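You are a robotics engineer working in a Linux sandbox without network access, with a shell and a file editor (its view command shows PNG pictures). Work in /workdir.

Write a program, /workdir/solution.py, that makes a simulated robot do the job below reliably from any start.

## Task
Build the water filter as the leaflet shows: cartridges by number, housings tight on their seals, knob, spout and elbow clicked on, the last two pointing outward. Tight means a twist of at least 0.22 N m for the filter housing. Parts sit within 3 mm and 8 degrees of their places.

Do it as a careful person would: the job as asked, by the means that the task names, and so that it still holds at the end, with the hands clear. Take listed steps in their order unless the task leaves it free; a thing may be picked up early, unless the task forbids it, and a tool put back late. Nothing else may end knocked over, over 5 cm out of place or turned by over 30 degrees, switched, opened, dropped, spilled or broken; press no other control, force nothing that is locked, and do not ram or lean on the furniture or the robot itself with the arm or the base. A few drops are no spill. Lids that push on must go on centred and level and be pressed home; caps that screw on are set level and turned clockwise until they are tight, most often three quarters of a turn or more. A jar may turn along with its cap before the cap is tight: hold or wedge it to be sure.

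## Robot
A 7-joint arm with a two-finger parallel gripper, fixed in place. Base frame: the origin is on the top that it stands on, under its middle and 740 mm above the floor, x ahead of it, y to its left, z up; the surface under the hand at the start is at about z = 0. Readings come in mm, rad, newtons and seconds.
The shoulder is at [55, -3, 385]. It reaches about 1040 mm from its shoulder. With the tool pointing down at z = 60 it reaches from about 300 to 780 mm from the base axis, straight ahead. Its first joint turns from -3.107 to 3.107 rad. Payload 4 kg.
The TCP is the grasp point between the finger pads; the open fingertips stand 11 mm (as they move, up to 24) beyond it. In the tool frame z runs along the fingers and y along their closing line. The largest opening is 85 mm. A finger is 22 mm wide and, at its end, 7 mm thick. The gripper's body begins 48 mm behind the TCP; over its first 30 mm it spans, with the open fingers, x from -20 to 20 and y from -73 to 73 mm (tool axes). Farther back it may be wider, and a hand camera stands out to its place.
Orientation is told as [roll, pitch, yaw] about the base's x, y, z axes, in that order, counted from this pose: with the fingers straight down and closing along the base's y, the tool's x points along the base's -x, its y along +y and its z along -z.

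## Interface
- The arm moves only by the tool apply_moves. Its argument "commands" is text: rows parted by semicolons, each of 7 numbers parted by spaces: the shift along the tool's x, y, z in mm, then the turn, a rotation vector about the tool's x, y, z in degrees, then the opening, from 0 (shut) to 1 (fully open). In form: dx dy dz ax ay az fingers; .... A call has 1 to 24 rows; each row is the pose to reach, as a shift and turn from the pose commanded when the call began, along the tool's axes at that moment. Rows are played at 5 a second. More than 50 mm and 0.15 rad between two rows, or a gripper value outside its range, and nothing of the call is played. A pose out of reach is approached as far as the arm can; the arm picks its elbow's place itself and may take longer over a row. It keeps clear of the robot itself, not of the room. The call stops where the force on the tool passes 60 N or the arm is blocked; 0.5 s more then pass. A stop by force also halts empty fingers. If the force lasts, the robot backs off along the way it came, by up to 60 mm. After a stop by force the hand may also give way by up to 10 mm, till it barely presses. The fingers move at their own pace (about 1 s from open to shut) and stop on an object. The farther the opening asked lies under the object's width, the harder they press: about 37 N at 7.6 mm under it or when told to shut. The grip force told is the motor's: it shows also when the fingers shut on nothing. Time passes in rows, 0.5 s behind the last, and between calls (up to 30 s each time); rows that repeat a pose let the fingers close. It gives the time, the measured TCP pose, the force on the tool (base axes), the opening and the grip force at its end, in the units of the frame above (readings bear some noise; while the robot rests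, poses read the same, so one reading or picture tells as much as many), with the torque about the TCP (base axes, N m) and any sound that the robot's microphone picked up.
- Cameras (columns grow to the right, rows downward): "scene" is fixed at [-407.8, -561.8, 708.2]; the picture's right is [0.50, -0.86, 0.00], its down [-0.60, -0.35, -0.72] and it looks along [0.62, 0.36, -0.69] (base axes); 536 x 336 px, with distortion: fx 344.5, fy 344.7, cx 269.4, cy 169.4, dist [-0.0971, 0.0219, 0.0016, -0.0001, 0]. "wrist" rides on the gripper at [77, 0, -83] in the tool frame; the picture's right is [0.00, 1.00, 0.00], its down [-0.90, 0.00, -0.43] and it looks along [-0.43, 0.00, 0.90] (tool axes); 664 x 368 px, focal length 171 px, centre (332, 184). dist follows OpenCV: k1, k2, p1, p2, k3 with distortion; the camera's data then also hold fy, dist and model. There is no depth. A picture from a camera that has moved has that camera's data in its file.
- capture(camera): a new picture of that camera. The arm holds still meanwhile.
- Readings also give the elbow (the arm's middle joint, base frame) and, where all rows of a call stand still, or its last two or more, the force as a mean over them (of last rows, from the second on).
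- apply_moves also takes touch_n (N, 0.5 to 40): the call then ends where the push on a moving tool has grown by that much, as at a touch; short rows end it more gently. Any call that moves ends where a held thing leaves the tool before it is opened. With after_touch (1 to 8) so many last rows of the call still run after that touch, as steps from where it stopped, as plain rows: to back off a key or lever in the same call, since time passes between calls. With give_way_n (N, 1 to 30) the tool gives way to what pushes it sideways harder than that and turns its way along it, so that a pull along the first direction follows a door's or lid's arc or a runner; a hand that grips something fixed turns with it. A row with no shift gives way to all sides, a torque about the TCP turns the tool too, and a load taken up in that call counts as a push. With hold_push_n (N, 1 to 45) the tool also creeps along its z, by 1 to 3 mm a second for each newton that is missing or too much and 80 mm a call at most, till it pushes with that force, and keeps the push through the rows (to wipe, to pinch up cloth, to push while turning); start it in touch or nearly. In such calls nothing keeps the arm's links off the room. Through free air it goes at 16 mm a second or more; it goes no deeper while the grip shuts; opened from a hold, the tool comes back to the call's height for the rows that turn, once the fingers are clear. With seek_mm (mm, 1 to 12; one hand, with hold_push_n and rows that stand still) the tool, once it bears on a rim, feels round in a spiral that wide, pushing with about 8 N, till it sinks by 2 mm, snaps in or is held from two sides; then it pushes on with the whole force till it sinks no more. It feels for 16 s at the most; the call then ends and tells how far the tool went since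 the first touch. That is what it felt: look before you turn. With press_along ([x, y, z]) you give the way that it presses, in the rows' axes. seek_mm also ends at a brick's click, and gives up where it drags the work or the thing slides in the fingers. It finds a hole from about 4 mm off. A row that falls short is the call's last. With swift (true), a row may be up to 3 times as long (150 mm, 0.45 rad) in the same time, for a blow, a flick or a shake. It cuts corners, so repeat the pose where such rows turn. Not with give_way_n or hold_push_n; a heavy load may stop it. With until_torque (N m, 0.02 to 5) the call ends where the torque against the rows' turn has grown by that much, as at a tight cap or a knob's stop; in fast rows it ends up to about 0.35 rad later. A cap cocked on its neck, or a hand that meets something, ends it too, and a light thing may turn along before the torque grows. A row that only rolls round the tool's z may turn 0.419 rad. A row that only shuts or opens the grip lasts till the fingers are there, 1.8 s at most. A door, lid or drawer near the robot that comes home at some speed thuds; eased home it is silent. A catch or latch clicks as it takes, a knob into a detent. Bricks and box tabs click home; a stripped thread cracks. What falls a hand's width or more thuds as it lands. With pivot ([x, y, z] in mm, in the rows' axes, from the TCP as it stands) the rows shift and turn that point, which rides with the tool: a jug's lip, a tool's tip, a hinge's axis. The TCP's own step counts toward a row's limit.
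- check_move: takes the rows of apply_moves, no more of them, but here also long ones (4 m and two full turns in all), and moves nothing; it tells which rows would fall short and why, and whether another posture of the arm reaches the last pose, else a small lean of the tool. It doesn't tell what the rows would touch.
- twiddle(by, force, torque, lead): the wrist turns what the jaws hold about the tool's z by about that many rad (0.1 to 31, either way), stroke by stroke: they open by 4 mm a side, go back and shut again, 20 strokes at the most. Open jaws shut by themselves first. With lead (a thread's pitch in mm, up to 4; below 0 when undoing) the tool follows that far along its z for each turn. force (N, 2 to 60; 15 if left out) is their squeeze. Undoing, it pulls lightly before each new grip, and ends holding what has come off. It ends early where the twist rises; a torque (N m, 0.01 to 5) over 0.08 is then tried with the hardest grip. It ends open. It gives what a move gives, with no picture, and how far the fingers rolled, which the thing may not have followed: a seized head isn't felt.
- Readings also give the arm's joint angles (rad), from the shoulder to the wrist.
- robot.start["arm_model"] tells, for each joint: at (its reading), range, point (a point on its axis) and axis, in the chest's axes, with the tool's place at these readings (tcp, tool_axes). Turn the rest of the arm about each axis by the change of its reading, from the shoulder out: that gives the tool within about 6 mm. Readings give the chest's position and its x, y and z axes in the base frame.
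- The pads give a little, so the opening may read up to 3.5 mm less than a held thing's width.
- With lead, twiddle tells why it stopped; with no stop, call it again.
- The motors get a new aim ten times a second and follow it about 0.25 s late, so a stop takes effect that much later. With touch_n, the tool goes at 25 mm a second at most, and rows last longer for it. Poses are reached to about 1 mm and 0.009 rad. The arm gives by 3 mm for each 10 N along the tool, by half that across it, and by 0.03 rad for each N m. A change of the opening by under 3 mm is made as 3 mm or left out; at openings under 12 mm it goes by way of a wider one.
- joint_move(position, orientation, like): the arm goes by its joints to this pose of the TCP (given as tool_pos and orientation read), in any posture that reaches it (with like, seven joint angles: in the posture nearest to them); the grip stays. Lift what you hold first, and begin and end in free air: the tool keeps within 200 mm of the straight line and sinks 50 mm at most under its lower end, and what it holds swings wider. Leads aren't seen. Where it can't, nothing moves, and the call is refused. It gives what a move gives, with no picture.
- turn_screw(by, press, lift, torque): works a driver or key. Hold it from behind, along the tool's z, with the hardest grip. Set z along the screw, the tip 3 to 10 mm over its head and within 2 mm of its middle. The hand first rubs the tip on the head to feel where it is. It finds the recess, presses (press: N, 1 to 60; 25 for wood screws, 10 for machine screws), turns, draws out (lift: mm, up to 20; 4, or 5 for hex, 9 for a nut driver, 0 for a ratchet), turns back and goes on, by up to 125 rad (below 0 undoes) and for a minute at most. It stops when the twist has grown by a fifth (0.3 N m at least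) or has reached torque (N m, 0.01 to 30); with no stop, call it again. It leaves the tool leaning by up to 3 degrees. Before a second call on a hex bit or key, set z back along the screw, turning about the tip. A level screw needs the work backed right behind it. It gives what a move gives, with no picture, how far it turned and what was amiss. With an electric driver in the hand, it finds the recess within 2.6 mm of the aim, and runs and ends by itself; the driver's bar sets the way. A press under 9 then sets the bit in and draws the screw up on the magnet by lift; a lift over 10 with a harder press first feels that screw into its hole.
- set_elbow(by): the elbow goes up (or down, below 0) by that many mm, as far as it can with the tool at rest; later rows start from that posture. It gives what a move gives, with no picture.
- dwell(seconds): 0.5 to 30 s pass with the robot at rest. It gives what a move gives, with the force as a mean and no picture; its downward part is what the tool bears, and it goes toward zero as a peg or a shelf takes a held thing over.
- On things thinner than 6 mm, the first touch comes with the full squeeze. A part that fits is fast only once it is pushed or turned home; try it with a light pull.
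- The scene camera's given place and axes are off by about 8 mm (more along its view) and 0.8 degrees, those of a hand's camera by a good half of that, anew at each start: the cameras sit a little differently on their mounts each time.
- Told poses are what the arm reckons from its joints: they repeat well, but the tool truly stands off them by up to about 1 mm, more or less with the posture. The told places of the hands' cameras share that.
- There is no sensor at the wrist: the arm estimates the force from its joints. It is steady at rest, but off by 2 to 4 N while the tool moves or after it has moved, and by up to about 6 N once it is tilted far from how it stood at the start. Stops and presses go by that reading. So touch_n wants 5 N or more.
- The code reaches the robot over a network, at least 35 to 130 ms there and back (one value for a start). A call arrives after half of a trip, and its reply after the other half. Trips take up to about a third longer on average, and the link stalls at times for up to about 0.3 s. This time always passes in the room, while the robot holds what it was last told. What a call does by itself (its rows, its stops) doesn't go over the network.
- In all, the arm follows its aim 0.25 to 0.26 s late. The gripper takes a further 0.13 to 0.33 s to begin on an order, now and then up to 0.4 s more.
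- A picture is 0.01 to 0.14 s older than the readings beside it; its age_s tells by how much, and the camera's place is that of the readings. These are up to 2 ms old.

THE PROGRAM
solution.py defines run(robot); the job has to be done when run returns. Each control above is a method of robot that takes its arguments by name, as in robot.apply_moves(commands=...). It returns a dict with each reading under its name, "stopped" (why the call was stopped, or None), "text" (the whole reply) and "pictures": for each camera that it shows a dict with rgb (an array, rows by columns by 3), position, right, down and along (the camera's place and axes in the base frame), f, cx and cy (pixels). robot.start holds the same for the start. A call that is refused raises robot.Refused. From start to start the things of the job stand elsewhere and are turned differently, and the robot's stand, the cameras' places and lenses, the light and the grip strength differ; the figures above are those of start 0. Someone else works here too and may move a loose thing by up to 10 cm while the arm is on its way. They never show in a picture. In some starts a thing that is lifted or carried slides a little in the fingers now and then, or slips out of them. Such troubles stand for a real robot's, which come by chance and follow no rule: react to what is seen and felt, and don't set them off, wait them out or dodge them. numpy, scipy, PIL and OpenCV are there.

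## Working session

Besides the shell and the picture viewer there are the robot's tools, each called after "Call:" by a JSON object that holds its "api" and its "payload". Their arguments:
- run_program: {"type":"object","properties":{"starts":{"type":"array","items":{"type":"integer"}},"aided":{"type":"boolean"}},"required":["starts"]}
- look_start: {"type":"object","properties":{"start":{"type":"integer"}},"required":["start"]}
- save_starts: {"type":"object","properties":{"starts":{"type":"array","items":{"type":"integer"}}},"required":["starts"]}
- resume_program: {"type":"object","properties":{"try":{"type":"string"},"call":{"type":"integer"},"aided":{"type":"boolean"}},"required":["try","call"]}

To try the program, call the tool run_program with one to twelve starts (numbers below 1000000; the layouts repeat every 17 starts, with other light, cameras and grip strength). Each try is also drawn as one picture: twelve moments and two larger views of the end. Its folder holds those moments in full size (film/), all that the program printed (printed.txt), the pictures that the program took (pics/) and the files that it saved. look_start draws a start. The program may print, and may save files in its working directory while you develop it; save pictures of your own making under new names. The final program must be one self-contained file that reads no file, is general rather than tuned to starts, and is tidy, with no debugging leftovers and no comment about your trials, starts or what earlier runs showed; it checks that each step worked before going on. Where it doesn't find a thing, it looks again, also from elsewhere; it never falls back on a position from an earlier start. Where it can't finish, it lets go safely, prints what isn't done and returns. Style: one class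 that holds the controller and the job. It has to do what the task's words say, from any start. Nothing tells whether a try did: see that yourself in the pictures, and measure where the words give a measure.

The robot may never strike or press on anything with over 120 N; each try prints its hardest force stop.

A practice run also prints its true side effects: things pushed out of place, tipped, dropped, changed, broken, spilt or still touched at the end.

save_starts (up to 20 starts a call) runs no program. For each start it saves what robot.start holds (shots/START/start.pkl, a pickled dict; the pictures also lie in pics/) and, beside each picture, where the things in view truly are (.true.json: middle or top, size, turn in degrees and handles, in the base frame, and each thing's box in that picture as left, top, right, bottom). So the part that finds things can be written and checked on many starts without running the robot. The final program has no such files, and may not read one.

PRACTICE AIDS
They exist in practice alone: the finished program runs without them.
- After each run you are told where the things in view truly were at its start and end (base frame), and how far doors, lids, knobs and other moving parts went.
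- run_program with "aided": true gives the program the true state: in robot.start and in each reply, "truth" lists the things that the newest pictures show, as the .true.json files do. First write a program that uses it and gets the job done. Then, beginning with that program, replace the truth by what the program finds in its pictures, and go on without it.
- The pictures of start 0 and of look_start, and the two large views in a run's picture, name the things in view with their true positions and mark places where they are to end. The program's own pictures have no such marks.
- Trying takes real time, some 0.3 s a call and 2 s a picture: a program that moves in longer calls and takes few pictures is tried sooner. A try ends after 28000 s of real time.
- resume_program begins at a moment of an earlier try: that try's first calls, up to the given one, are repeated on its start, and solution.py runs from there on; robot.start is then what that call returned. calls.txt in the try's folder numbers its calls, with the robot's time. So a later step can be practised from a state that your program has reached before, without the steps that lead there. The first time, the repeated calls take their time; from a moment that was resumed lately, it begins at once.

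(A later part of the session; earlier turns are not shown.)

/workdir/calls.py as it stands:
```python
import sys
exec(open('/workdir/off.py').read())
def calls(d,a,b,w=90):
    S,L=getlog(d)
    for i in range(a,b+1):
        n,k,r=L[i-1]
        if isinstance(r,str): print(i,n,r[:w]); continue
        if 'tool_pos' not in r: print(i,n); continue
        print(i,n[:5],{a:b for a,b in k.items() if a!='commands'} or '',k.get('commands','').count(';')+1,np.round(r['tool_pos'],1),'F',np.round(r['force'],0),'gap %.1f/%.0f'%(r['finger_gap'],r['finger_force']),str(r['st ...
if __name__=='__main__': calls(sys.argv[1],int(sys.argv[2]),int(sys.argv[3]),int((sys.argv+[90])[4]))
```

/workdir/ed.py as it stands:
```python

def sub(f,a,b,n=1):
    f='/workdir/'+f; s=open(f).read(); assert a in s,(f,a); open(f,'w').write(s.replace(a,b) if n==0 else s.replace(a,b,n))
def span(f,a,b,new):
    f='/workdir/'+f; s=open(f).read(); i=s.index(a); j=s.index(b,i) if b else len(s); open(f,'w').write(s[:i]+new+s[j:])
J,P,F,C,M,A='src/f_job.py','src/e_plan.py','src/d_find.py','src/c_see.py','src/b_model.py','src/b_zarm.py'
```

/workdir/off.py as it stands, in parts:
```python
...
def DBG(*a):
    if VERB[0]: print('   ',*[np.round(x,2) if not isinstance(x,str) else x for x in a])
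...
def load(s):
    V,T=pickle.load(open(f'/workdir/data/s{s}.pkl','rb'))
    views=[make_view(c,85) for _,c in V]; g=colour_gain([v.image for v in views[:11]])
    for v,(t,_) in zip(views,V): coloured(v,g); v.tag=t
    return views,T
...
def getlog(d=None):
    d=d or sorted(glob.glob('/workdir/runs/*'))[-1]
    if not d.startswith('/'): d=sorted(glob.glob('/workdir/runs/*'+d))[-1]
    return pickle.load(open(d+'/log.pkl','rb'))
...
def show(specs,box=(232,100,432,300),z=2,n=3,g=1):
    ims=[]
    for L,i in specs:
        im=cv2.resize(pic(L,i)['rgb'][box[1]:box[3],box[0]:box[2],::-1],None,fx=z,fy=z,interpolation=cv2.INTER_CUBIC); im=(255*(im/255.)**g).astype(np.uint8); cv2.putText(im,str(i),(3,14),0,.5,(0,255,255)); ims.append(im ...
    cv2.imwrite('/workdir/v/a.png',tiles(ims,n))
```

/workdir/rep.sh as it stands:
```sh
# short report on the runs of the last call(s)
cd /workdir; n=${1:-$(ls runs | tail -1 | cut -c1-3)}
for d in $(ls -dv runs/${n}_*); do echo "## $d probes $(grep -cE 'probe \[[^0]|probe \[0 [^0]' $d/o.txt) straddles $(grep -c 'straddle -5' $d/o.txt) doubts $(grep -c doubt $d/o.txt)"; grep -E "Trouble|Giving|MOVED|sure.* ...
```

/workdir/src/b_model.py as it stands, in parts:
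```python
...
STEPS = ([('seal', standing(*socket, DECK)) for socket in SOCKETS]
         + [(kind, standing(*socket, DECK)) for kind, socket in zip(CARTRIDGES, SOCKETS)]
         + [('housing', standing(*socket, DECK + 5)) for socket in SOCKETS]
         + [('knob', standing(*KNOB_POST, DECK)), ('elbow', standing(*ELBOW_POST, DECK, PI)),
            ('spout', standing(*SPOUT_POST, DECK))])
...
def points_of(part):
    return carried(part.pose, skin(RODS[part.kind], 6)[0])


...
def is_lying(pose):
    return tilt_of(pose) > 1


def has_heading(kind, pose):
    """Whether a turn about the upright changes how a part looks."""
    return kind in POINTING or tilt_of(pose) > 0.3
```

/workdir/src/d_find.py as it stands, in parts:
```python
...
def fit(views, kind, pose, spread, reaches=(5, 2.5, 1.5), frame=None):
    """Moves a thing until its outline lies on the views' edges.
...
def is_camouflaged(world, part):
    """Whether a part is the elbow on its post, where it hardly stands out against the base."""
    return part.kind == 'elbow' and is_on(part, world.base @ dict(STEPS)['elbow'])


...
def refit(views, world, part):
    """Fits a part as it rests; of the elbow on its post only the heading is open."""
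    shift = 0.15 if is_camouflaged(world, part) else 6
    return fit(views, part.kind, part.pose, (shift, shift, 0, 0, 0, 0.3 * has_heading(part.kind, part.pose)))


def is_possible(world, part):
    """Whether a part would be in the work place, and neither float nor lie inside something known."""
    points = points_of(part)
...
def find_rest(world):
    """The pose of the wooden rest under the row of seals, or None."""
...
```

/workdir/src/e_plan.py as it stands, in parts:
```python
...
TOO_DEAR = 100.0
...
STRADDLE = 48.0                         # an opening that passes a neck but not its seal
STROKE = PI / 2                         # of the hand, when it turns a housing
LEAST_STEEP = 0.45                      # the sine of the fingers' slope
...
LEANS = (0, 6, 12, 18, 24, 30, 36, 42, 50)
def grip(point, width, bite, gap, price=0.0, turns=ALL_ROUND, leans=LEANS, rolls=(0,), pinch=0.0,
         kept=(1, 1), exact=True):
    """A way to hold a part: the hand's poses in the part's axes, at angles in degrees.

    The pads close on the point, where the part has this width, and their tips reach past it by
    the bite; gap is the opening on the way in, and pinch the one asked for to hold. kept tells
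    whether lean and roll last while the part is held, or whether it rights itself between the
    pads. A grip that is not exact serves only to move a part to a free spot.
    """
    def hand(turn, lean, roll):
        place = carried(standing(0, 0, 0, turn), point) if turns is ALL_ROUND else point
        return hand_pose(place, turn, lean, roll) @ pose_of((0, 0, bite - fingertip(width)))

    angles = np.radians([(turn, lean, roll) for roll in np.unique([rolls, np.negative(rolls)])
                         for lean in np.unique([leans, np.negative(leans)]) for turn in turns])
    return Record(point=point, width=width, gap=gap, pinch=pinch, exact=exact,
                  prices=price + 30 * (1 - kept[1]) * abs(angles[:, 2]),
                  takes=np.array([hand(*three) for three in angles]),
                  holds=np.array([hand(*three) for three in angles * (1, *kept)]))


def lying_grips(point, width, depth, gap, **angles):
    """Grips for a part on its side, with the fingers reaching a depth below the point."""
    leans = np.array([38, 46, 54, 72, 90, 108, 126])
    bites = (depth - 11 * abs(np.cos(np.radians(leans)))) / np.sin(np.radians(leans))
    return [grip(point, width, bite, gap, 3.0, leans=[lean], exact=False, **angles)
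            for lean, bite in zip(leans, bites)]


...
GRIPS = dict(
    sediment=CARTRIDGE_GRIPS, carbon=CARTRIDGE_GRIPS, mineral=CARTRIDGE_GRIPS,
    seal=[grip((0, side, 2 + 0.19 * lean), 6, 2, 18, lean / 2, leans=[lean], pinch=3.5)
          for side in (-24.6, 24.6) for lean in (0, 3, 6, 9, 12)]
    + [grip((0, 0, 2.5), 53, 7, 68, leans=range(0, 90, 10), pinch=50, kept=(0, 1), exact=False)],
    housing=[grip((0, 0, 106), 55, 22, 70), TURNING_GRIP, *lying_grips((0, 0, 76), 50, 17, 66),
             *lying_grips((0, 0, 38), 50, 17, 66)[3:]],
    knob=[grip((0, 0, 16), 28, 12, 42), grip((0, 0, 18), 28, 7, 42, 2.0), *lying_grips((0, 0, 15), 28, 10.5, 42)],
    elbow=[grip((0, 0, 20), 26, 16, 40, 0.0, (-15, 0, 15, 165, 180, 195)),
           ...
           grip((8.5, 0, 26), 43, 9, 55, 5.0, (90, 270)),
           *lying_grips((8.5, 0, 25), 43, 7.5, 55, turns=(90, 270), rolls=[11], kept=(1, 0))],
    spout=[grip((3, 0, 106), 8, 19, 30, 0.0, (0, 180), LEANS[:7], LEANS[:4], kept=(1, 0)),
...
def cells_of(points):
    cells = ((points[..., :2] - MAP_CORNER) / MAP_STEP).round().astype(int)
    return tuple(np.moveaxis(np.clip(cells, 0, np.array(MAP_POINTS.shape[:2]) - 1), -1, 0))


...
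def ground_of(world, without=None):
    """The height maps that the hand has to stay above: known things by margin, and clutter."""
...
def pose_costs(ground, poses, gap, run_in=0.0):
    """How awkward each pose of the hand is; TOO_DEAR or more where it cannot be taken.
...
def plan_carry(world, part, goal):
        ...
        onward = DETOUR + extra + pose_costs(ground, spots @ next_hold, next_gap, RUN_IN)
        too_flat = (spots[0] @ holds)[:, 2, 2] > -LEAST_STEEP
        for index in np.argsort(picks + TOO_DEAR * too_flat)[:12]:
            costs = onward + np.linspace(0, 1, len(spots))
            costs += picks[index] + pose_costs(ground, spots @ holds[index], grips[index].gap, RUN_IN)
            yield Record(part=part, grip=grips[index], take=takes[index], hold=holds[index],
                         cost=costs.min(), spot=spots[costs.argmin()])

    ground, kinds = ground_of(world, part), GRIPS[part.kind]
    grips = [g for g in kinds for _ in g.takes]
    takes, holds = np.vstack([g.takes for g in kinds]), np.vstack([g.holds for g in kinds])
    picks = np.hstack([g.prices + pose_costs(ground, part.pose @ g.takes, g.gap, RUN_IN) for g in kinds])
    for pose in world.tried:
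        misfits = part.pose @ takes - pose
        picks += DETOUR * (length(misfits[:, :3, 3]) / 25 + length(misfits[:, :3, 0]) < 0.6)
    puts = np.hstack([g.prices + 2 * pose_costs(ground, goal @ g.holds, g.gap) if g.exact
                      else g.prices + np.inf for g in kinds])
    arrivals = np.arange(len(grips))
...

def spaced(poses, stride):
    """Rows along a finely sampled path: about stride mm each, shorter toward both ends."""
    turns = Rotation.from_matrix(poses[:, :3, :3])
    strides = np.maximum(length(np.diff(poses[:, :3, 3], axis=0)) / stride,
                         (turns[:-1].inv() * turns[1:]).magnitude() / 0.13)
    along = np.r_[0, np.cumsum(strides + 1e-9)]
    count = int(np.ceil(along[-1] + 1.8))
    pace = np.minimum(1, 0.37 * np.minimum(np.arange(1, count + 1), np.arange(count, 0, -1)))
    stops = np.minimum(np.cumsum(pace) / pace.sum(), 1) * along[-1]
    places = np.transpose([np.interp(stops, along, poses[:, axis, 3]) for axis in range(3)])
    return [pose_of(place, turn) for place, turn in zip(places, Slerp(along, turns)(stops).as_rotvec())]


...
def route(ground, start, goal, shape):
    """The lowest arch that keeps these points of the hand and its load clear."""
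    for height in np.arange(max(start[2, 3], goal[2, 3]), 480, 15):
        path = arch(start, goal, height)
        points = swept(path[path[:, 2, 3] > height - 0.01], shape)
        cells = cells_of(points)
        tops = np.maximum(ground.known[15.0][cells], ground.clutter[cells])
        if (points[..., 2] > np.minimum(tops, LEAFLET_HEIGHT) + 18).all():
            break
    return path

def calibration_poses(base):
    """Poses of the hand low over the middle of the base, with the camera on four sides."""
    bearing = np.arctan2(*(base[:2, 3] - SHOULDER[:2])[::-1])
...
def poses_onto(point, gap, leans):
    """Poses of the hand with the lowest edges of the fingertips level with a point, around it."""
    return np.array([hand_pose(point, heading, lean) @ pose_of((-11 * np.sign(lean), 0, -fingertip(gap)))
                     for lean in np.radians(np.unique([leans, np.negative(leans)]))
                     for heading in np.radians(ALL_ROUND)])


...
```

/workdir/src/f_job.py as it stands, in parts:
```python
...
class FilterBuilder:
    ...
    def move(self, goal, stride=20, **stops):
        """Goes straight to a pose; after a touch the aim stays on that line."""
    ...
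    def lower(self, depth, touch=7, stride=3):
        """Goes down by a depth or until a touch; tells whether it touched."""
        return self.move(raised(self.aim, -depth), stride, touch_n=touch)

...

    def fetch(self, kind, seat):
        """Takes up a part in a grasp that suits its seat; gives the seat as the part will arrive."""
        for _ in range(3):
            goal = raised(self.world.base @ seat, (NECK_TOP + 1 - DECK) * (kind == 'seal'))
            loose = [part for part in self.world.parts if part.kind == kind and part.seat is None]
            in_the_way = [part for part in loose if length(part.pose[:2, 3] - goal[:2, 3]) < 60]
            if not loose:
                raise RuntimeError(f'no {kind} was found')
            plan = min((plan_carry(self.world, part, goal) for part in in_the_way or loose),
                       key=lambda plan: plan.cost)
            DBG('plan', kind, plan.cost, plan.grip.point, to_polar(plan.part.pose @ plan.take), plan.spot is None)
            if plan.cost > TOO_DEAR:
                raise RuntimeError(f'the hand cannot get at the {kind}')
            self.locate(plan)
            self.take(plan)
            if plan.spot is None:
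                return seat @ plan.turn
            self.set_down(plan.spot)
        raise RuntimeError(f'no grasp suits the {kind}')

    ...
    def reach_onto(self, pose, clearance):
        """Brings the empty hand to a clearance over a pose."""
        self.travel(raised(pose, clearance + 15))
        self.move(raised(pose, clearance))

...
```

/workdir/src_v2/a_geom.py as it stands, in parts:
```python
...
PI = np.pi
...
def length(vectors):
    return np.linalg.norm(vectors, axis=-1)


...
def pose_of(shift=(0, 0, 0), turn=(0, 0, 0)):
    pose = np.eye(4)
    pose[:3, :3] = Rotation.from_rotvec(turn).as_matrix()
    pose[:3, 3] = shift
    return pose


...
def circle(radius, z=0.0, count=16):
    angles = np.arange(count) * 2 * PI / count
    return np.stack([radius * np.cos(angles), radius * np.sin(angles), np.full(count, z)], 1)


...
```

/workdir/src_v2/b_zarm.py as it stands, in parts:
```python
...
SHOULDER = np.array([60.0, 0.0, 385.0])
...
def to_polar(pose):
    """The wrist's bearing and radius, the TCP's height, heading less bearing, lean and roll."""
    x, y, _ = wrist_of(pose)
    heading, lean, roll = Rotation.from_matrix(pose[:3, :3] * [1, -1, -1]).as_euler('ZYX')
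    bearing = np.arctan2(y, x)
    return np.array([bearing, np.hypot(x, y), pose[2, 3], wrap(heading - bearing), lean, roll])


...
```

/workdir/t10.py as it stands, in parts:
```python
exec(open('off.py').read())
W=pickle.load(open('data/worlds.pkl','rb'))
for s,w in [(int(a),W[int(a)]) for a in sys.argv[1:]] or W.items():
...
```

Call:
{"api": "run_program", "payload": {"starts": [208,209,210,211,212,213,214,215,216,217], "aided": true}}

```text
start 208: the program ran to its end; ended at 901 s after 376 calls; force stops 0; side effects: none; picture: runs/035_start208/film.png
truly, at the start (base frame, mm): water filter base middle [413.0, -97.0, 34.0], turned -39.0 degrees; housing seal middle [464.0, 77.0, 19.0], turned -51.0 degrees; sediment cartridge middle [370.0, 115.0, 50.0], turned 109.0 degrees; housing seal middle [520.0, 7.0, 19.0], turned -51.0 degrees; carbon cartridge middle [243.0, 50.0, 50.0], turned 76.0 degrees; housing seal middle [576.0, -64.0, 19.0], turned -51.0 degrees; mineral cartridge middle [297.0, 226.0, 50.0], turned 97.0 degrees; filter housing middle [583.0, -263.0, 58.0], turned -31.0 degrees; filter housing middle [667.0, -202.0, 58.0], turned -45.0 degrees; filter housing middle [754.0, -79.0, 58.0], turned 163.0 degrees; gooseneck spout middle [489.0, -393.0, 65.0], turned 39.0 degrees; inlet elbow middle [232.0, 134.0, 18.0], turned 32.0 degrees; flow knob middle [213.0, 269.0, 13.0], turned 36.0 degrees; seal rest middle [520.0, 7.0, 8.0], turned -51.0 degrees
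truly, at the end (base frame, mm): water filter base middle [412.0, -98.0, 34.0], turned -39.0 degrees; sediment cartridge middle [352.0, -38.0, 92.0], turned 79.0 degrees; carbon cartridge middle [417.0, -91.0, 92.0], turned 57.0 degrees; housing seal middle [484.0, -145.0, 44.0], turned -72.0 degrees; mineral cartridge middle [483.0, -145.0, 92.0], turned 37.0 degrees; filter housing middle [483.0, -145.0, 104.0], turned -44.0 degrees; filter housing middle [417.0, -91.0, 104.0], turned -57.0 degrees; filter housing middle [351.0, -38.0, 104.0], turned 134.0 degrees; gooseneck spout middle [557.0, -182.0, 107.0], turned -39.0 degrees; inlet elbow middle [298.0, 6.0, 60.0], turned -39.0 degrees; flow knob middle [508.0, -211.0, 55.0], turned -84.0 degrees; seal rest middle [520.0, 7.0, 8.0], turned -52.0 degrees

start 209: the program ran to its end; ended at 880 s after 365 calls; force stops 0; side effects: none; picture: runs/035_start209/film.png
truly, at the start (base frame, mm): water filter base middle [65.0, -316.0, 34.0], turned -143.0 degrees; housing seal middle [196.0, -370.0, 19.0], turned -124.0 degrees; sediment cartridge middle [276.0, -336.0, 50.0], turned 71.0 degrees; housing seal middle [146.0, -444.0, 19.0], turned -124.0 degrees; carbon cartridge middle [183.0, -112.0, 50.0], turned -1.0 degrees; housing seal middle [95.0, -519.0, 19.0], turned -124.0 degrees; mineral cartridge middle [301.0, -222.0, 50.0], turned -54.0 degrees; filter housing middle [-264.0, -373.0, 58.0], turned -133.0 degrees; filter housing middle [-103.0, -513.0, 58.0], turned -62.0 degrees; filter housing middle [62.0, -651.0, 58.0], turned 164.0 degrees; gooseneck spout middle [-308.0, -471.0, 65.0], turned 111.0 degrees; inlet elbow middle [274.0, -128.0, 18.0], turned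 -44.0 degrees; flow knob middle [430.0, -259.0, 13.0], turned -19.0 degrees; seal rest middle [146.0, -444.0, 8.0], turned -124.0 degrees; leaflet middle [314.0, -520.0, 133.0], turned -135.0 degrees
truly, at the end (base frame, mm): water filter base middle [64.0, -315.0, 34.0], turned -143.0 degrees; sediment cartridge middle [136.0, -270.0, 92.0], turned 91.0 degrees; carbon cartridge middle [69.0, -321.0, 92.0], turned -71.0 degrees; mineral cartridge middle [1.0, -371.0, 92.0], turned -113.0 degrees; filter housing middle [137.0, -270.0, 104.0], turned -91.0 degrees; filter housing middle [69.0, -321.0, 104.0], turned -79.0 degrees; filter housing middle [1.0, -372.0, 104.0], turned 175.0 degrees; gooseneck spout middle [-53.0, -435.0, 107.0], turned -143.0 degrees; inlet elbow middle [192.0, -229.0, 60.0], turned -143.0 degrees; flow knob middle [-69.0, -381.0, 55.0], turned 141.0 degrees; seal rest middle [145.0, -445.0, 8.0], turned -124.0 degrees; leaflet middle [314.0, -520.0, 133.0], turned -135.0 degrees

start 210: the program ran to its end; ended at 897 s after 374 calls; force stops 0; side effects: none; picture: runs/035_start210/film.png
truly, at the start (base frame, mm): water filter base middle [296.0, -129.0, 34.0], turned -92.0 degrees; housing seal middle [414.0, -86.0, 19.0], turned -94.0 degrees; sediment cartridge middle [310.0, 80.0, 50.0], turned -171.0 degrees; housing seal middle [408.0, -176.0, 19.0], turned -94.0 degrees; carbon cartridge middle [178.0, 94.0, 50.0], turned 159.0 degrees; housing seal middle [402.0, -266.0, 19.0], turned -94.0 degrees; mineral cartridge middle [499.0, 102.0, 50.0], turned 132.0 degrees; filter housing middle [120.0, -301.0, 58.0], turned 57.0 degrees; filter housing middle [251.0, -371.0, 58.0], turned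 -88.0 degrees; filter housing middle [396.0, -498.0, 58.0], turned 29.0 degrees; gooseneck spout middle [154.0, -386.0, 65.0], turned -170.0 degrees; inlet elbow middle [255.0, 200.0, 18.0], turned 102.0 degrees; flow knob middle [342.0, 144.0, 13.0], turned 160.0 degrees; leaflet middle [568.0, -158.0, 133.0], turned -87.0 degrees; seal rest middle [408.0, -176.0, 8.0], turned -94.0 degrees
truly, at the end (base frame, mm): water filter base middle [293.0, -129.0, 34.0], turned -92.0 degrees; sediment cartridge middle [304.0, -45.0, 92.0], turned 159.0 degrees; carbon cartridge middle [302.0, -130.0, 92.0], turned 89.0 degrees; mineral cartridge middle [298.0, -215.0, 92.0], turned -38.0 degrees; filter housing middle [304.0, -45.0, 104.0], turned 116.0 degrees; filter housing middle [298.0, -214.0, 104.0], turned -117.0 degrees; filter housing middle [301.0, -129.0, 104.0], turned 9.0 degrees; gooseneck spout middle [314.0, -296.0, 107.0], turned -92.0 degrees; inlet elbow middle [307.0, 24.0, 60.0], turned -92.0 degrees; flow knob middle [261.0, -274.0, 55.0], turned 10.0 degrees; seal rest middle [409.0, -175.0, 8.0], turned -94.0 degrees; leaflet middle [568.0, -158.0, 133.0], turned -87.0 degrees

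start 211: the program ran to its end; ended at 913 s after 386 calls; force stops 0; side effects: none; picture: runs/035_start211/film.png
truly, at the start (base frame, mm): water filter base middle [268.0, 264.0, 34.0], turned -103.0 degrees; housing seal middle [405.0, 304.0, 19.0], turned -90.0 degrees; sediment cartridge middle [275.0, 523.0, 50.0], turned -3.0 degrees; housing seal middle [405.0, 214.0, 19.0], turned -90.0 degrees; carbon cartridge middle [112.0, 491.0, 50.0], turned -161.0 degrees; housing seal middle [406.0, 124.0, 19.0], turned -90.0 degrees; mineral cartridge middle [396.0, 519.0, 50.0], turned 42.0 degrees; filter housing middle [189.0, 24.0, 58.0], turned 34.0 degrees; filter housing middle [303.0, -70.0, 58.0], turned 179.0 degrees; filter housing middle [389.0, -79.0, 58.0], turned 23.0 degrees; gooseneck spout middle [160.0, -111.0, 65.0], turned 102.0 degrees; inlet elbow middle [88.0, 565.0, 18.0], turned 82.0 degrees; flow knob middle [499.0, 575.0, 13.0], turned -41.0 degrees; seal rest middle [405.0, 214.0, 8.0], turned -90.0 degrees
truly, at the end (base frame, mm): water filter base middle [267.0, 263.0, 34.0], turned -104.0 degrees; sediment cartridge middle [296.0, 343.0, 92.0], turned -14.0 degrees; carbon cartridge middle [275.0, 261.0, 92.0], turned 159.0 degrees; mineral cartridge middle [254.0, 178.0, 92.0], turned 32.0 degrees; filter housing middle [254.0, 178.0, 104.0], turned 76.0 degrees; filter housing middle [275.0, 261.0, 104.0], turned -109.0 degrees; filter housing middle [296.0, 343.0, 104.0], turned 95.0 degrees; gooseneck spout middle [252.0, 96.0, 107.0], turned -104.0 degrees; inlet elbow middle [312.0, 410.0, 60.0], turned -104.0 degrees; flow knob middle [206.0, 128.0, 55.0], turned 30.0 degrees; seal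 rest middle [406.0, 214.0, 8.0], turned -90.0 degrees; leaflet middle [586.0, 250.0, 133.0], turned -90.0 degrees

start 212: the program ran to its end; ended at 1217 s after 500 calls; force stops 0; side effects: none; picture: runs/035_start212/film.png
truly, at the start (base frame, mm): water filter base middle [258.0, -225.0, 34.0], turned -85.0 degrees; housing seal middle [405.0, -186.0, 19.0], turned -93.0 degrees; sediment cartridge middle [292.0, 12.0, 50.0], turned -72.0 degrees; housing seal middle [401.0, -276.0, 19.0], turned -93.0 degrees; carbon cartridge middle [229.0, 71.0, 50.0], turned -159.0 degrees; housing seal middle [397.0, -366.0, 19.0], turned -93.0 degrees; mineral cartridge middle [443.0, -52.0, 50.0], turned -172.0 degrees; filter housing middle [140.0, -470.0, 58.0], turned -57.0 degrees; filter housing middle [343.0, -459.0, 58.0], turned -52.0 degrees; filter housing middle [417.0, -545.0, 58.0], turned -180.0 degrees; gooseneck spout middle [222.0, -563.0, 65.0], turned -136.0 degrees; inlet elbow middle [147.0, 37.0, 18.0], turned -62.0 degrees; flow knob middle [366.0, 109.0, 13.0], turned 77.0 degrees; leaflet middle [576.0, -217.0, 133.0], turned -90.0 degrees; seal rest middle [401.0, -276.0, 8.0], turned -93.0 degrees
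truly, at the end (base frame, mm): water filter base middle [257.0, -224.0, 34.0], turned -85.0 degrees; sediment cartridge middle [258.0, -139.0, 92.0], turned -98.0 degrees; housing seal middle [272.0, -309.0, 44.0], turned -109.0 degrees; carbon cartridge middle [266.0, -224.0, 92.0], turned 127.0 degrees; mineral cartridge middle [273.0, -308.0, 92.0], turned -172.0 degrees; filter housing middle [272.0, -308.0, 104.0], turned -57.0 degrees; filter housing middle [265.0, -224.0, 104.0], turned -61.0 degrees; filter housing middle [258.0, -139.0, 104.0], turned 178.0 degrees; gooseneck spout middle [222.0, -563.0, 65.0], turned -136.0 degrees; inlet elbow middle [357.0, 106.0, 18.0], turned -103.0 degrees; flow knob middle [243.0, -372.0, 55.0], turned -57.0 degrees; seal rest middle [402.0, -276.0, 8.0], turned -92.0 degrees; leaflet middle [576.0, -217.0, 133.0], turned -90.0 degrees

start 213: the program ran to its end; ended at 1001 s after 444 calls; force stops 0; side effects: none; picture: runs/035_start213/film.png
truly, at the start (base frame, mm): water filter base middle [389.0, 65.0, 34.0], turned -126.0 degrees; housing seal middle [607.0, 40.0, 19.0], turned -134.0 degrees; sediment cartridge middle [704.0, 120.0, 50.0], turned -148.0 degrees; housing seal middle [545.0, -25.0, 19.0], turned -134.0 degrees; carbon cartridge middle [572.0, 249.0, 50.0], turned 33.0 degrees; housing seal middle [483.0, -90.0, 19.0], turned -134.0 degrees; mineral cartridge middle [766.0, 201.0, 50.0], turned 72.0 degrees; filter housing middle [204.0, -100.0, 58.0], turned -151.0 degrees; filter housing middle [281.0, -153.0, 58.0], turned -137.0 degrees; filter housing middle [311.0, -294.0, 58.0], turned -7.0 degrees; gooseneck spout middle [186.0, -212.0, 65.0],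 turned -112.0 degrees; inlet elbow middle [487.0, 313.0, 18.0], turned -111.0 degrees; flow knob middle [606.0, 177.0, 13.0], turned 83.0 degrees; leaflet middle [639.0, -155.0, 133.0], turned -133.0 degrees; seal rest middle [545.0, -25.0, 8.0], turned -134.0 degrees
truly, at the end (base frame, mm): water filter base middle [385.0, 64.0, 34.0], turned -127.0 degrees; sediment cartridge middle [442.0, 128.0, 92.0], turned -149.0 degrees; carbon cartridge middle [391.0, 60.0, 92.0], turned 22.0 degrees; mineral cartridge middle [340.0, -9.0, 92.0], turned -39.0 degrees; filter housing middle [341.0, -9.0, 104.0], turned -74.0 degrees; filter housing middle [391.0, 59.0, 104.0], turned -89.0 degrees; filter housing middle [442.0, 127.0, 104.0], turned 32.0 degrees; gooseneck spout middle [307.0, -84.0, 107.0], turned -126.0 degrees; inlet elbow middle [483.0, 182.0, 60.0], turned -126.0 degrees; flow knob middle [276.0, -37.0, 55.0], turned -8.0 degrees; seal rest middle [543.0, -17.0, 8.0], turned -133.0 degrees; leaflet middle [639.0, -155.0, 133.0], turned -133.0 degrees

start 214: the program ran to its end; ended at 976 s after 421 calls; force stops 0; side effects: none; picture: runs/035_start214/film.png
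truly, at the start (base frame, mm): water filter base middle [403.0, 78.0, 34.0], turned -145.0 degrees; housing seal middle [590.0, 14.0, 19.0], turned -135.0 degrees; sediment cartridge middle [633.0, 159.0, 50.0], turned -87.0 degrees; housing seal middle [526.0, -49.0, 19.0], turned -135.0 degrees; carbon cartridge middle [432.0, 290.0, 50.0], turned -162.0 degrees; housing seal middle [462.0, -113.0, 19.0], turned -135.0 degrees; mineral cartridge middle [619.0, 236.0, 50.0], turned 163.0 degrees; filter housing middle [215.0, -82.0, 58.0], turned -136.0 degrees; filter housing middle [386.0, -172.0, 58.0], turned -47.0 degrees; filter housing middle [311.0, -262.0, 58.0], turned -72.0 degrees; inlet elbow middle [518.0, 270.0, 18.0], turned -140.0 degrees; flow knob middle [702.0, 263.0, 13.0], turned 12.0 degrees
truly, at the end (base frame, mm): water filter base middle [402.0, 78.0, 34.0], turned -145.0 degrees; sediment cartridge middle [476.0, 120.0, 92.0], turned -137.0 degrees; carbon cartridge middle [406.0, 71.0, 92.0], turned 177.0 degrees; mineral cartridge middle [336.0, 23.0, 92.0], turned 143.0 degrees; filter housing middle [336.0, 23.0, 104.0], turned -95.0 degrees; filter housing middle [476.0, 120.0, 104.0], turned -3.0 degrees; filter housing middle [406.0, 71.0, 104.0], turned -21.0 degrees; gooseneck spout middle [146.0, -175.0, 65.0], turned 93.0 degrees; inlet elbow middle [511.0, 240.0, 20.0], turned 56.0 degrees; flow knob middle [266.0, 17.0, 55.0], turned -58.0 degrees; seal rest middle [526.0, -48.0, 8.0], turned -135.0 degrees; leaflet middle [647.0, -163.0, 133.0], turned -131.0 degrees

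start 215: the program ran to its end; ended at 880 s after 352 calls; force stops 0; side effects: none; picture: runs/035_start215/film.png
truly, at the start (base frame, mm): water filter base middle [128.0, -239.0, 34.0], turned -141.0 degrees; housing seal middle [300.0, -285.0, 19.0], turned -134.0 degrees; sediment cartridge middle [300.0, -111.0, 50.0], turned -136.0 degrees; housing seal middle [237.0, -350.0, 19.0], turned -134.0 degrees; carbon cartridge middle [246.0, -9.0, 50.0], turned -134.0 degrees; housing seal middle [175.0, -414.0, 19.0], turned -134.0 degrees; mineral cartridge middle [391.0, -144.0, 50.0], turned -89.0 degrees; filter housing middle [-94.0, -434.0, 58.0], turned -139.0 degrees; filter housing middle [-42.0, -500.0, 58.0], turned -109.0 degrees; filter housing middle [154.0, -629.0, 58.0], turned 71.0 degrees; gooseneck spout middle [-166.0, -304.0, 65.0], turned 67.0 degrees; inlet elbow middle [329.0, -6.0, 18.0], turned -177.0 degrees; flow knob middle [370.0, -59.0, 13.0], turned 153.0 degrees; leaflet middle [362.0, -442.0, 133.0], turned -138.0 degrees; seal rest middle [237.0, -350.0, 8.0], turned -134.0 degrees
truly, at the end (base frame, mm): water filter base middle [128.0, -237.0, 34.0], turned -141.0 degrees; sediment cartridge middle [199.0, -191.0, 92.0], turned -167.0 degrees; carbon cartridge middle [133.0, -244.0, 92.0], turned 125.0 degrees; mineral cartridge middle [66.0, -296.0, 92.0], turned -170.0 degrees; filter housing middle [133.0, -244.0, 104.0], turned -148.0 degrees; filter housing middle [199.0, -191.0, 104.0], turned -106.0 degrees; filter housing middle [66.0, -297.0, 104.0], turned 88.0 degrees; gooseneck spout middle [15.0, -361.0, 107.0], turned -140.0 degrees; inlet elbow middle [253.0, -148.0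, 60.0], turned -142.0 degrees; flow knob middle [-3.0, -307.0, 55.0], turned 21.0 degrees; seal rest middle [237.0, -350.0, 8.0], turned -134.0 degrees; leaflet middle [362.0, -442.0, 133.0], turned -138.0 degrees

start 216: the program ran to its end; ended at 977 s after 410 calls; force stops 0; side effects: none; picture: runs/035_start216/film.png
truly, at the start (base frame, mm): water filter base middle [237.0, 357.0, 34.0], turned -85.0 degrees; housing seal middle [398.0, 349.0, 19.0], turned -86.0 degrees; sediment cartridge middle [280.0, 586.0, 50.0], turned -75.0 degrees; housing seal middle [405.0, 259.0, 19.0], turned -86.0 degrees; carbon cartridge middle [185.0, 603.0, 50.0], turned -75.0 degrees; housing seal middle [412.0, 170.0, 19.0], turned -86.0 degrees; mineral cartridge middle [399.0, 562.0, 50.0], turned 71.0 degrees; filter housing middle [190.0, 112.0, 58.0], turned -70.0 degrees; filter housing middle [312.0, 100.0, 58.0], turned -148.0 degrees; filter housing middle [416.0, 20.0, 58.0], turned -87.0 degrees; gooseneck spout middle [241.0, -29.0, 65.0], turned -45.0 degrees; inlet elbow middle [287.0, 729.0, 18.0], turned -38.0 degrees; flow knob middle [267.0, 666.0, 13.0], turned -145.0 degrees; leaflet middle [562.0, 337.0, 133.0], turned -88.0 degrees; seal rest middle [405.0, 259.0, 8.0], turned -86.0 degrees
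truly, at the end (base frame, mm): water filter base middle [236.0, 356.0, 34.0], turned -86.0 degrees; sediment cartridge middle [238.0, 441.0, 92.0], turned -55.0 degrees; carbon cartridge middle [244.0, 357.0, 92.0], turned -85.0 degrees; mineral cartridge middle [251.0, 272.0, 92.0], turned 70.0 degrees; filter housing middle [250.0, 272.0, 104.0], turned -42.0 degrees; filter housing middle [244.0, 357.0, 104.0], turned -101.0 degrees; filter housing middle [237.0, 442.0, 104.0], turned -14.0 degrees; gooseneck spout middle [274.0, 193.0, 107.0], turned -85.0 degrees; inlet elbow middle [232.0, 510.0, 60.0], turned -86.0 degrees; flow knob middle [220.0, 209.0, 55.0], turned -45.0 degrees; seal rest middle [404.0, 260.0, 8.0], turned -86.0 degrees; leaflet middle [562.0, 337.0, 133.0], turned -88.0 degrees

start 217: the program ran to its end; ended at 855 s after 361 calls; force stops 0; side effects: none; picture: runs/035_start217/film.png
truly, at the start (base frame, mm): water filter base middle [420.0, -78.0, 34.0], turned -33.0 degrees; housing seal middle [456.0, 113.0, 19.0], turned -52.0 degrees; sediment cartridge middle [295.0, 144.0, 50.0], turned -154.0 degrees; housing seal middle [511.0, 42.0, 19.0], turned -52.0 degrees; carbon cartridge middle [233.0, 169.0, 50.0], turned -17.0 degrees; housing seal middle [566.0, -30.0, 19.0], turned -52.0 degrees; mineral cartridge middle [400.0, 256.0, 50.0], turned -52.0 degrees; filter housing middle [572.0, -274.0, 58.0], turned -37.0 degrees; filter housing middle [672.0, -170.0, 58.0], turned 49.0 degrees; filter housing middle [815.0, -218.0, 58.0], turned 55.0 degrees; gooseneck spout middle [699.0, -266.0, 65.0], turned 102.0 degrees; inlet elbow middle [145.0, 117.0, 18.0], turned 166.0 degrees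; flow knob middle [336.0, 270.0, 13.0], turned 139.0 degrees; leaflet middle [658.0, 120.0, 133.0], turned -45.0 degrees; seal rest middle [511.0, 42.0, 8.0], turned -52.0 degrees
truly, at the end (base frame, mm): water filter base middle [419.0, -79.0, 34.0], turned -33.0 degrees; housing seal middle [423.0, -72.0, 44.0], turned -57.0 degrees; sediment cartridge middle [352.0, -27.0, 92.0], turned -155.0 degrees; housing seal middle [351.0, -26.0, 45.0], turned -49.0 degrees; carbon cartridge middle [423.0, -72.0, 92.0], turned -76.0 degrees; housing seal middle [496.0, -119.0, 45.0], turned -55.0 degrees; mineral cartridge middle [495.0, -118.0, 92.0], turned -101.0 degrees; filter housing middle [352.0, -27.0, 104.0], turned -14.0 degrees; filter housing middle [423.0, -72.0, 104.0], turned 36.0 degrees; filter housing middle [495.0, -118.0, 104.0], turned 47.0 degrees; gooseneck spout middle [572.0, -147.0, 107.0], turned -33.0 degrees; inlet elbow middle [294.0, 10.0, 60.0], turned -33.0 degrees; flow knob middle [527.0, -181.0, 55.0], turned 29.0 degrees; seal rest middle [512.0, 42.0, 8.0], turned -52.0 degrees; leaflet middle [658.0, 120.0, 133.0], turned -45.0 degrees
```

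```bash
cd /workdir && ./rep.sh
```

```text
## runs/035_start208 probes 0 straddles 2 doubts 0
331 MOVED inlet elbow [232 134 18] [354 160 18] tilt 0
376 DONE sed 1 car 1 min 0 hou 1 hou 1 hou 1 kno 0 elb 1/y0 spo 1/y0
## runs/035_start209 probes 1 straddles 1 doubts 1
365 DONE sed 1 car 0 min 2 hou 1 hou 1 hou 1 kno 0 elb 0/y0 spo 1/y0
## runs/035_start210 probes 0 straddles 2 doubts 1
374 DONE sed 1 car 1 min 1 hou 1 hou 1 hou 1 kno 0 elb 1/y0 spo 1/y0
## runs/035_start211 probes 0 straddles 2 doubts 0
338 MOVED inlet elbow [88 565 18] [140 543 18] tilt 0
386 DONE sed 1 car 0 min 1 hou 1 hou 1 hou 1 kno 1 elb 0/y0 spo 1/y0
## runs/035_start212 probes 1 straddles 3 doubts 6
351 TEXT apply_moves stopped in row 2: the held thing left the tool
Trouble: the fingers missed the elbow
353 MOVED inlet elbow [147 37 18] [140 42 19] tilt 14
353 TROUBLE 0 [160.8 40.5 45.4] [140 42 19] tilt 14;
Trouble: the hand cannot get at the elbow
392 TROUBLE 1 [163 27.2 339.9] [144 41 18] tilt 0;
Trouble: the hand met something in its way
438 TROUBLE 2 [156 53.2 51.2] [143 41 19] tilt 5;
494 MOVED inlet elbow [147 37 18] [357 106 18] tilt 0
Trouble: the elbow is not where it was
495 TROUBLE 3 [369.1 123 129.4] [357 106 18] tilt 0;
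Giving up: the elbow could not be fitted. Not fitted: elbow, spout
500 DONE sed 1 car 1 min 1 hou 1 hou 1 hou 1 kno 1 elb 209/y-18 spo 197/y-51
## runs/035_start213 probes 5 straddles 2 doubts 2
 63 MOVED housing seal [607 40 19] [608 46 19] tilt 0
 63 MOVED housing seal [483 -90 19] [484 -84 19] tilt 0
 63 MOVED seal rest [545 -25 8] [546 -19 8] tilt 0
331 TEXT apply_moves stopped in row 7: the held thing left the tool
Trouble: the elbow slipped out of the fingers
332 MOVED inlet elbow [487 313 18] [529 318 12] tilt 91
332 TROUBLE 0 [495.3 225.1 133.4] [529 318 12] tilt 91;
385 MOVED inlet elbow [487 313 18] [502 282 18] tilt 0
444 DONE sed 1 car 1 min 0 hou 1 hou 1 hou 1 kno 1 elb 1/y1 spo 1/y1
## runs/035_start214 probes 3 straddles 0 doubts 6
301 TEXT apply_moves stopped in row 5: the held thing left the tool
Trouble: the elbow slipped out of the fingers
302 MOVED inlet elbow [518 270 18] [511 240 20] tilt 90
302 TROUBLE 0 [529.5 280.5 68] [511 240 20] tilt 90;
Trouble: the hand cannot get at the elbow
340 TROUBLE 1 [513.6 229.8 115.9] [511 240 20] tilt 90;
Trouble: the hand cannot get at the elbow
378 TROUBLE 2 [513.9 229.3 115.5] [511 240 20] tilt 90;
Trouble: the hand cannot get at the elbow
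416 TROUBLE 3 [513.3 229.8 116] [511 240 20] tilt 90;
Giving up: the elbow could not be fitted. Not fitted: elbow, spout
421 DONE sed 0 car 1 min 1 hou 1 hou 1 hou 1 kno 1 elb 92/t90/y-159 spo 197/y-122
## runs/035_start215 probes 0 straddles 0 doubts 3
352 DONE sed 1 car 1 min 1 hou 1 hou 1 hou 1 kno 1 elb 2/y-1 spo 1/y1
## runs/035_start216 probes 0 straddles 1 doubts 4
309 MOVED inlet elbow [287 729 18] [322 689 18] tilt 0
Trouble: the fingers missed the elbow
313 TROUBLE 0 [273 738.5 32.9] [322 689 18] tilt 0;
351 TEXT unwound [1.56 0.5 2.17 2.49 -0.48 1.01 -1.32] [-0.02 0.37 0.02 1.39 -0 1.39 0.01]
410 DONE sed 0 car 0 min 1 hou 1 hou 1 hou 1 kno 1 elb 1/y0 spo 1/y1
## runs/035_start217 probes 0 straddles 1 doubts 1
315 MOVED inlet elbow [145 117 18] [329 224 18] tilt 0
361 DONE sed 1 car 0 min 1 hou 1 hou 1 hou 1 kno 1 elb 2/y0 spo 1/y0
```

```bash
cd /workdir && for s in 212 213 214; do grep -E "plan elbow|locate elbow" runs/035_start$s/o.txt | cut -c1-100 | head -$((s==212?12:4)); done; python calls.py 035_start213 327 331 20;  python calls.py 035_start214 298 301 20; python calls.py 035_start212 348 352 50; python calls.py 035_start212 435 437 50
```

```text
343 plan elbow 37.8 [8.5 0 25] [0.26 303.5 43.7 0.24 0.66 0.19] 0
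346 locate elbow 0.5 true [1.9 -0.3 0] tilt 0 yaw -3 
348 locate elbow 0.53 true [0.3 -0.5 0] tilt 0 yaw -1 
391 plan elbow 367 [0 0 24] [-0.37 276.5 38.9 2.32 -0.67 0.34] 0
431 plan elbow 45.6 [25 0 26] [0.16 309 36.9 2.19 -0.63 0.52] 0
433 locate elbow 0.91 true [0.7 0.7 0] tilt 0 yaw -3 
435 locate elbow 0.86 true [0.6 0.7 0] tilt 0 yaw -1 
478 plan elbow 46 [25 0 26] [0.29 315.2 36.9 -1.1 0.52 -0.63] 0
481 locate elbow 0.64 true [-0.1 -0.3 0] tilt 0 yaw -2 
483 locate elbow 0.56 true [-0.1 -0.2 0] tilt 0 yaw -2 
491 plan elbow 10.4 [25 0 26] [0.26 371.1 32.4 0.79 0 0.21] 1
494 locate elbow 0.22 true [-1.1 -4.5 0] tilt 0 yaw -4 
321 plan elbow 5.05 [25 0 26] [0.65 543.8 32.6 0.56 0 0] 1
324 locate elbow 0.88 true [0.2 -1 0] tilt 0 yaw -1 
326 locate elbow 0.82 true [0.2 -0.7 0] tilt 0 yaw -1 
369 plan elbow 38.1 [8.5 0 25] [0.17 514.5 27.6 1.46 -0.75 0.07] 0
292 plan elbow 4.96 [25 0 26] [0.54 547.7 32.6 0.17 0 0] 1
295 locate elbow 0.88 true [1 -0.1 0] tilt 0 yaw -0 
297 locate elbow 0.81 true [1 0 0] tilt 0 yaw -1 
339 plan elbow 1.74e+03 [8.5 0 25] [0.86 458.7 28.3 -1.56 -0.62 0.04] 0
327 apply  3 [491.7 328.7  67.3] F [1. 2. 4.] gap 31.9/0  
328 apply {'touch_n': 8} 9 [491.8 328.6  32.5] F [-1.  2.  2.] gap 31.9/0  
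329 apply  2 [491.8 328.7  32.6] F [-1.  2.  4.] gap 16.8/38  
330 apply  5 [492.2 329.   68.4] F [1. 1. 1.] gap 16.8/39  
331 apply  10 [495.3 225.1 133.4] F [0. 3. 1.] gap 0.0/32 stopped in row 7: th 
298 apply  3 [529.1 280.   67.9] F [0. 1. 0.] gap 31.9/0  
299 apply {'touch_n': 8} 9 [529.7 279.8  33. ] F [ 1. -0.  1.] gap 31.9/0  
300 apply  2 [529.7 279.8  33. ] F [1. 0. 1.] gap 16.8/33  
301 apply  5 [529.5 280.5  68. ] F [ 0. -1. -2.] gap 0.0/26 stopped in row 5: th 
348 capture
349 apply  3 [182.7  44.4  71.4] F [-3.  2.  1.] gap 55.6/0  
350 apply {'touch_n': 8} 9 [161.   40.6  44.2] F [-1.  2.  1.] gap 55.6/0  
351 apply  2 [160.7  40.4  45.5] F [-1.  2.  2.] gap 27.2/42 stopped in row 2: the held thing left the tool; th 
352 apply  2 [160.8  40.5  45.4] F [0. 2. 7.] gap 27.2/42  
435 capture
436 apply  3 [169.2  52.8  60.8] F [-3.  3.  2.] gap 32.0/0  
437 apply {'touch_n': 8} 9 [156.   53.2  51.2] F [-2.  1.  4.] gap 32.4/0 stopped in row 6: the force on the tool changed by 
```

```bash
cd /workdir && grep -E "doubt|reading elbow" runs/035_start214/o.txt | head -4; python - <<'E'
exec(open('/workdir/off.py').read())
S,L=getlog('035_start214'); S,M=getlog('035_start212'); show([(L,337),(L,339),(M,435),(M,494)],(242,70,422,230),1.6,4)
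E
```

```text
335 reading elbow 0.15 0.19 [-18.5 37.6 39 27.2 104 -69.5]
335 doubt elbow inf 0.15 [-134.9 -12.8 72] 1.57 true [6.1 74.9 -43.5] tilt 90 yaw -106
339 reading elbow 0.73 0.77 [0 -1 0.2 -0 0.3 -56.5]
339 doubt elbow 1.29 0.73 [-186.7 -73 12.8] 1.57 true [2.2 3 8.8] tilt 90 yaw -1
```

View /workdir/v/a.png

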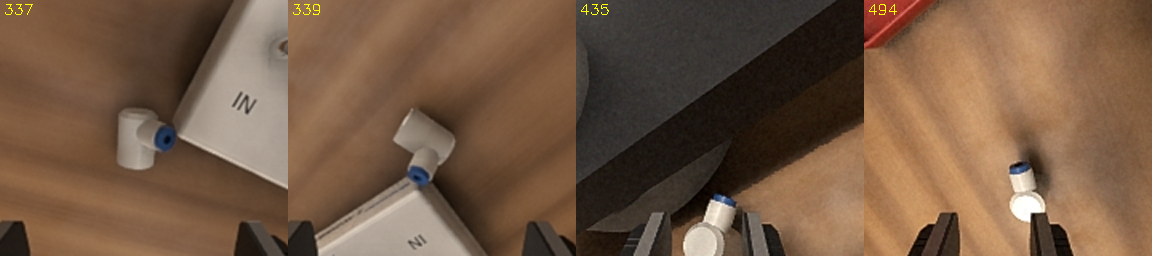

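```bash
cd /workdir && python - <<'E'
exec(open('ed.py').read())
sub(F,'''    shift = 0.15 if is_camouflaged(world, part) else 6
    return fit(views, part.kind, part.pose, (shift, shift, 0, 0, 0, 0.3 * has_heading(part.kind, part.pose)))
''','''    shift = 0.15 if is_camouflaged(world, part) else 6
    spread = (shift, shift, 0, 0, 0, 0.3 * has_heading(part.kind, part.pose))
    near = fit(views, part.kind, part.pose, spread)
    wide = near if near[1] > 0.7 else fit(views, part.kind, part.pose, spread, (12, 7, 4, 2.5, 1.5))
    return wide if wide[1] > near[1] + 0.05 else near
''')
sub(P,'kept=(1, 1), exact=True):','kept=(1, 1), exact=True, lying=False):')
sub(P,'''    pads. A grip that is not exact serves only to move a part to a free spot.
''','''    pads. A grip that is not exact, or is for a lying part, serves only to move it to a free spot.
''')
sub(P,'pinch=pinch, exact=exact,','pinch=pinch, exact=exact and not lying, lying=lying,')
sub(P,'leans=[lean], exact=False, **angles)','leans=[lean], lying=True, **angles)')
sub(P,'''*lying_grips((0, 0, 15), 28, 10.5, 42)],''','''*lying_grips((0, 0, 15), 28, 10.5, 42),
          grip((0, 0, 13), 26, 7, 42, 3.0, leans=[0], rolls=[90], lying=True)],''')
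sub(P,'''rolls=[11], kept=(1, 0))],''','''rolls=[11], kept=(1, 0)),
           grip((0, 0, 18), 36, 5, 52, 3.0, leans=[0], rolls=[90], lying=True)],''')
sub(P,'''    ground, kinds = ground_of(world, part), GRIPS[part.kind]
''','''    ground, kinds = ground_of(world, part), [g for g in GRIPS[part.kind] if is_lying(part.pose) or not g.lying]
''')
sub(P,'''def spaced(poses, stride):''','''def plan_drag(world, part):
    """A pose with the fingertips on top of a part, and a shift that drags it into the open."""
    ground, points = ground_of(world, part), points_of(part)
    top = points[points[:, 2] > points[:, 2].max() - 3].mean(0)
    poses, best = poses_onto(top, DRAG_GAP, LEANS[::2]), (np.inf, None, None)
    grasps = pose_costs(ground, poses, DRAG_GAP) + 10 * abs(poses[:, :3, 1] @ part.pose[:3, 2])
    for shift in circle(60):
        on_way = points + np.multiply.outer((0.3, 0.6, 1), shift)[:, None]
        blocked = (on_way[..., 2] + 4 < ground.known[2.5][cells_of(on_way)]).mean()
        crowded = (on_way[2, :, 2] + 4 < np.maximum(ground.known[25.0], ground.clutter)[cells_of(on_way[2])]).mean()
        astray = max(0, -cv2.pointPolygonTest(world.field, tuple((top + shift)[:2]), True))
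        remote = abs(length((top + shift - SHOULDER)[:2]) - 450)
        costs = (grasps + pose_costs(ground, pose_of(shift) @ poses, DRAG_GAP)
                 + pose_costs(ground, pose_of(shift / 2) @ poses, DRAG_GAP)) / 3
        costs += 300 * blocked + 20 * crowded + 0.3 * astray + 0.05 * remote
        if costs.min() < best[0]:
            best = (costs.min(), poses[costs.argmin()], shift)
    return best


def spaced(poses, stride):''')
sub(P,'''STROKE = PI / 2 ''','''DRAG_GAP = 8.0                          # an opening that keeps a round part from rolling
STROKE = PI / 2 ''')
sub(P,'''    return path

def calibration_poses''','''    return path


def calibration_poses''')
sub(J,'''    def fetch(self, kind, seat):''','''    def drag(self, part):
        """Draws a part that cannot be gripped into the open, with the fingertips on top of it."""
        cost, pose, shift = plan_drag(self.world, part)
        DBG('TEXT drag', cost, to_polar(pose), shift)
        if cost < TOO_DEAR:
            self.opening = DRAG_GAP
            self.reach_onto(pose, 20)
            self.lower(30, 6, 2)
            self.move(pose_of(shift) @ self.aim, 4, touch_n=20)

    def fetch(self, kind, seat):''')
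sub(J,'''            if plan.cost > TOO_DEAR:
''','''            if plan.cost > TOO_DEAR:
                self.drag(plan.part)
''')
exec(open('off.py').read())
W=pickle.load(open('data/worlds.pkl','rb'))
for s in (0,2,6,9,12,16):
    w=W[s]; w.rest=find_rest(w); e=[p for p in w.parts if p.kind=='elbow'][0]
    w.parts=[e]+[Record(kind=k,pose=w.base@t,seat=t) for k,t in STEPS[:10]]; g=ground_of(w,e); goal=w.base@STEPS[10][1]
    out=[]
    for G in GRIPS['elbow'][:3]:
        c=pose_costs(g,goal@G.holds,G.gap); h=G.holds[c.argmin()]; out.append('%.1f %s'%(c.min(),np.degrees(Rotation.from_matrix(h[:3,:3]*[1,-1,-1]).as_euler('ZYX')).round()))
    print(s,*out)
E
```

```text
0 4.5 [-15.  24.   0.] 4.0 [-15.  24.   0.] 1.9 [ 0.  6. 12.]
2 2.3 [ 0. 12.  0.] 1.9 [ 0. 12.  0.] 0.4 [0. 0. 0.]
6 2.8 [ 0. 18.  0.] 2.7 [-15.  18.   0.] 0.9 [0. 6. 6.]
9 2.2 [ 0. 12.  0.] 2.1 [ 0. 12.  0.] 0.4 [0. 0. 0.]
12 2.4 [ 0. 12.  0.] 2.1 [ 0. 12.  0.] 0.4 [0. 6. 0.]
16 2.6 [ 0. 18.  0.] 2.5 [ 0. 18.  0.] 0.9 [0. 6. 6.]
```

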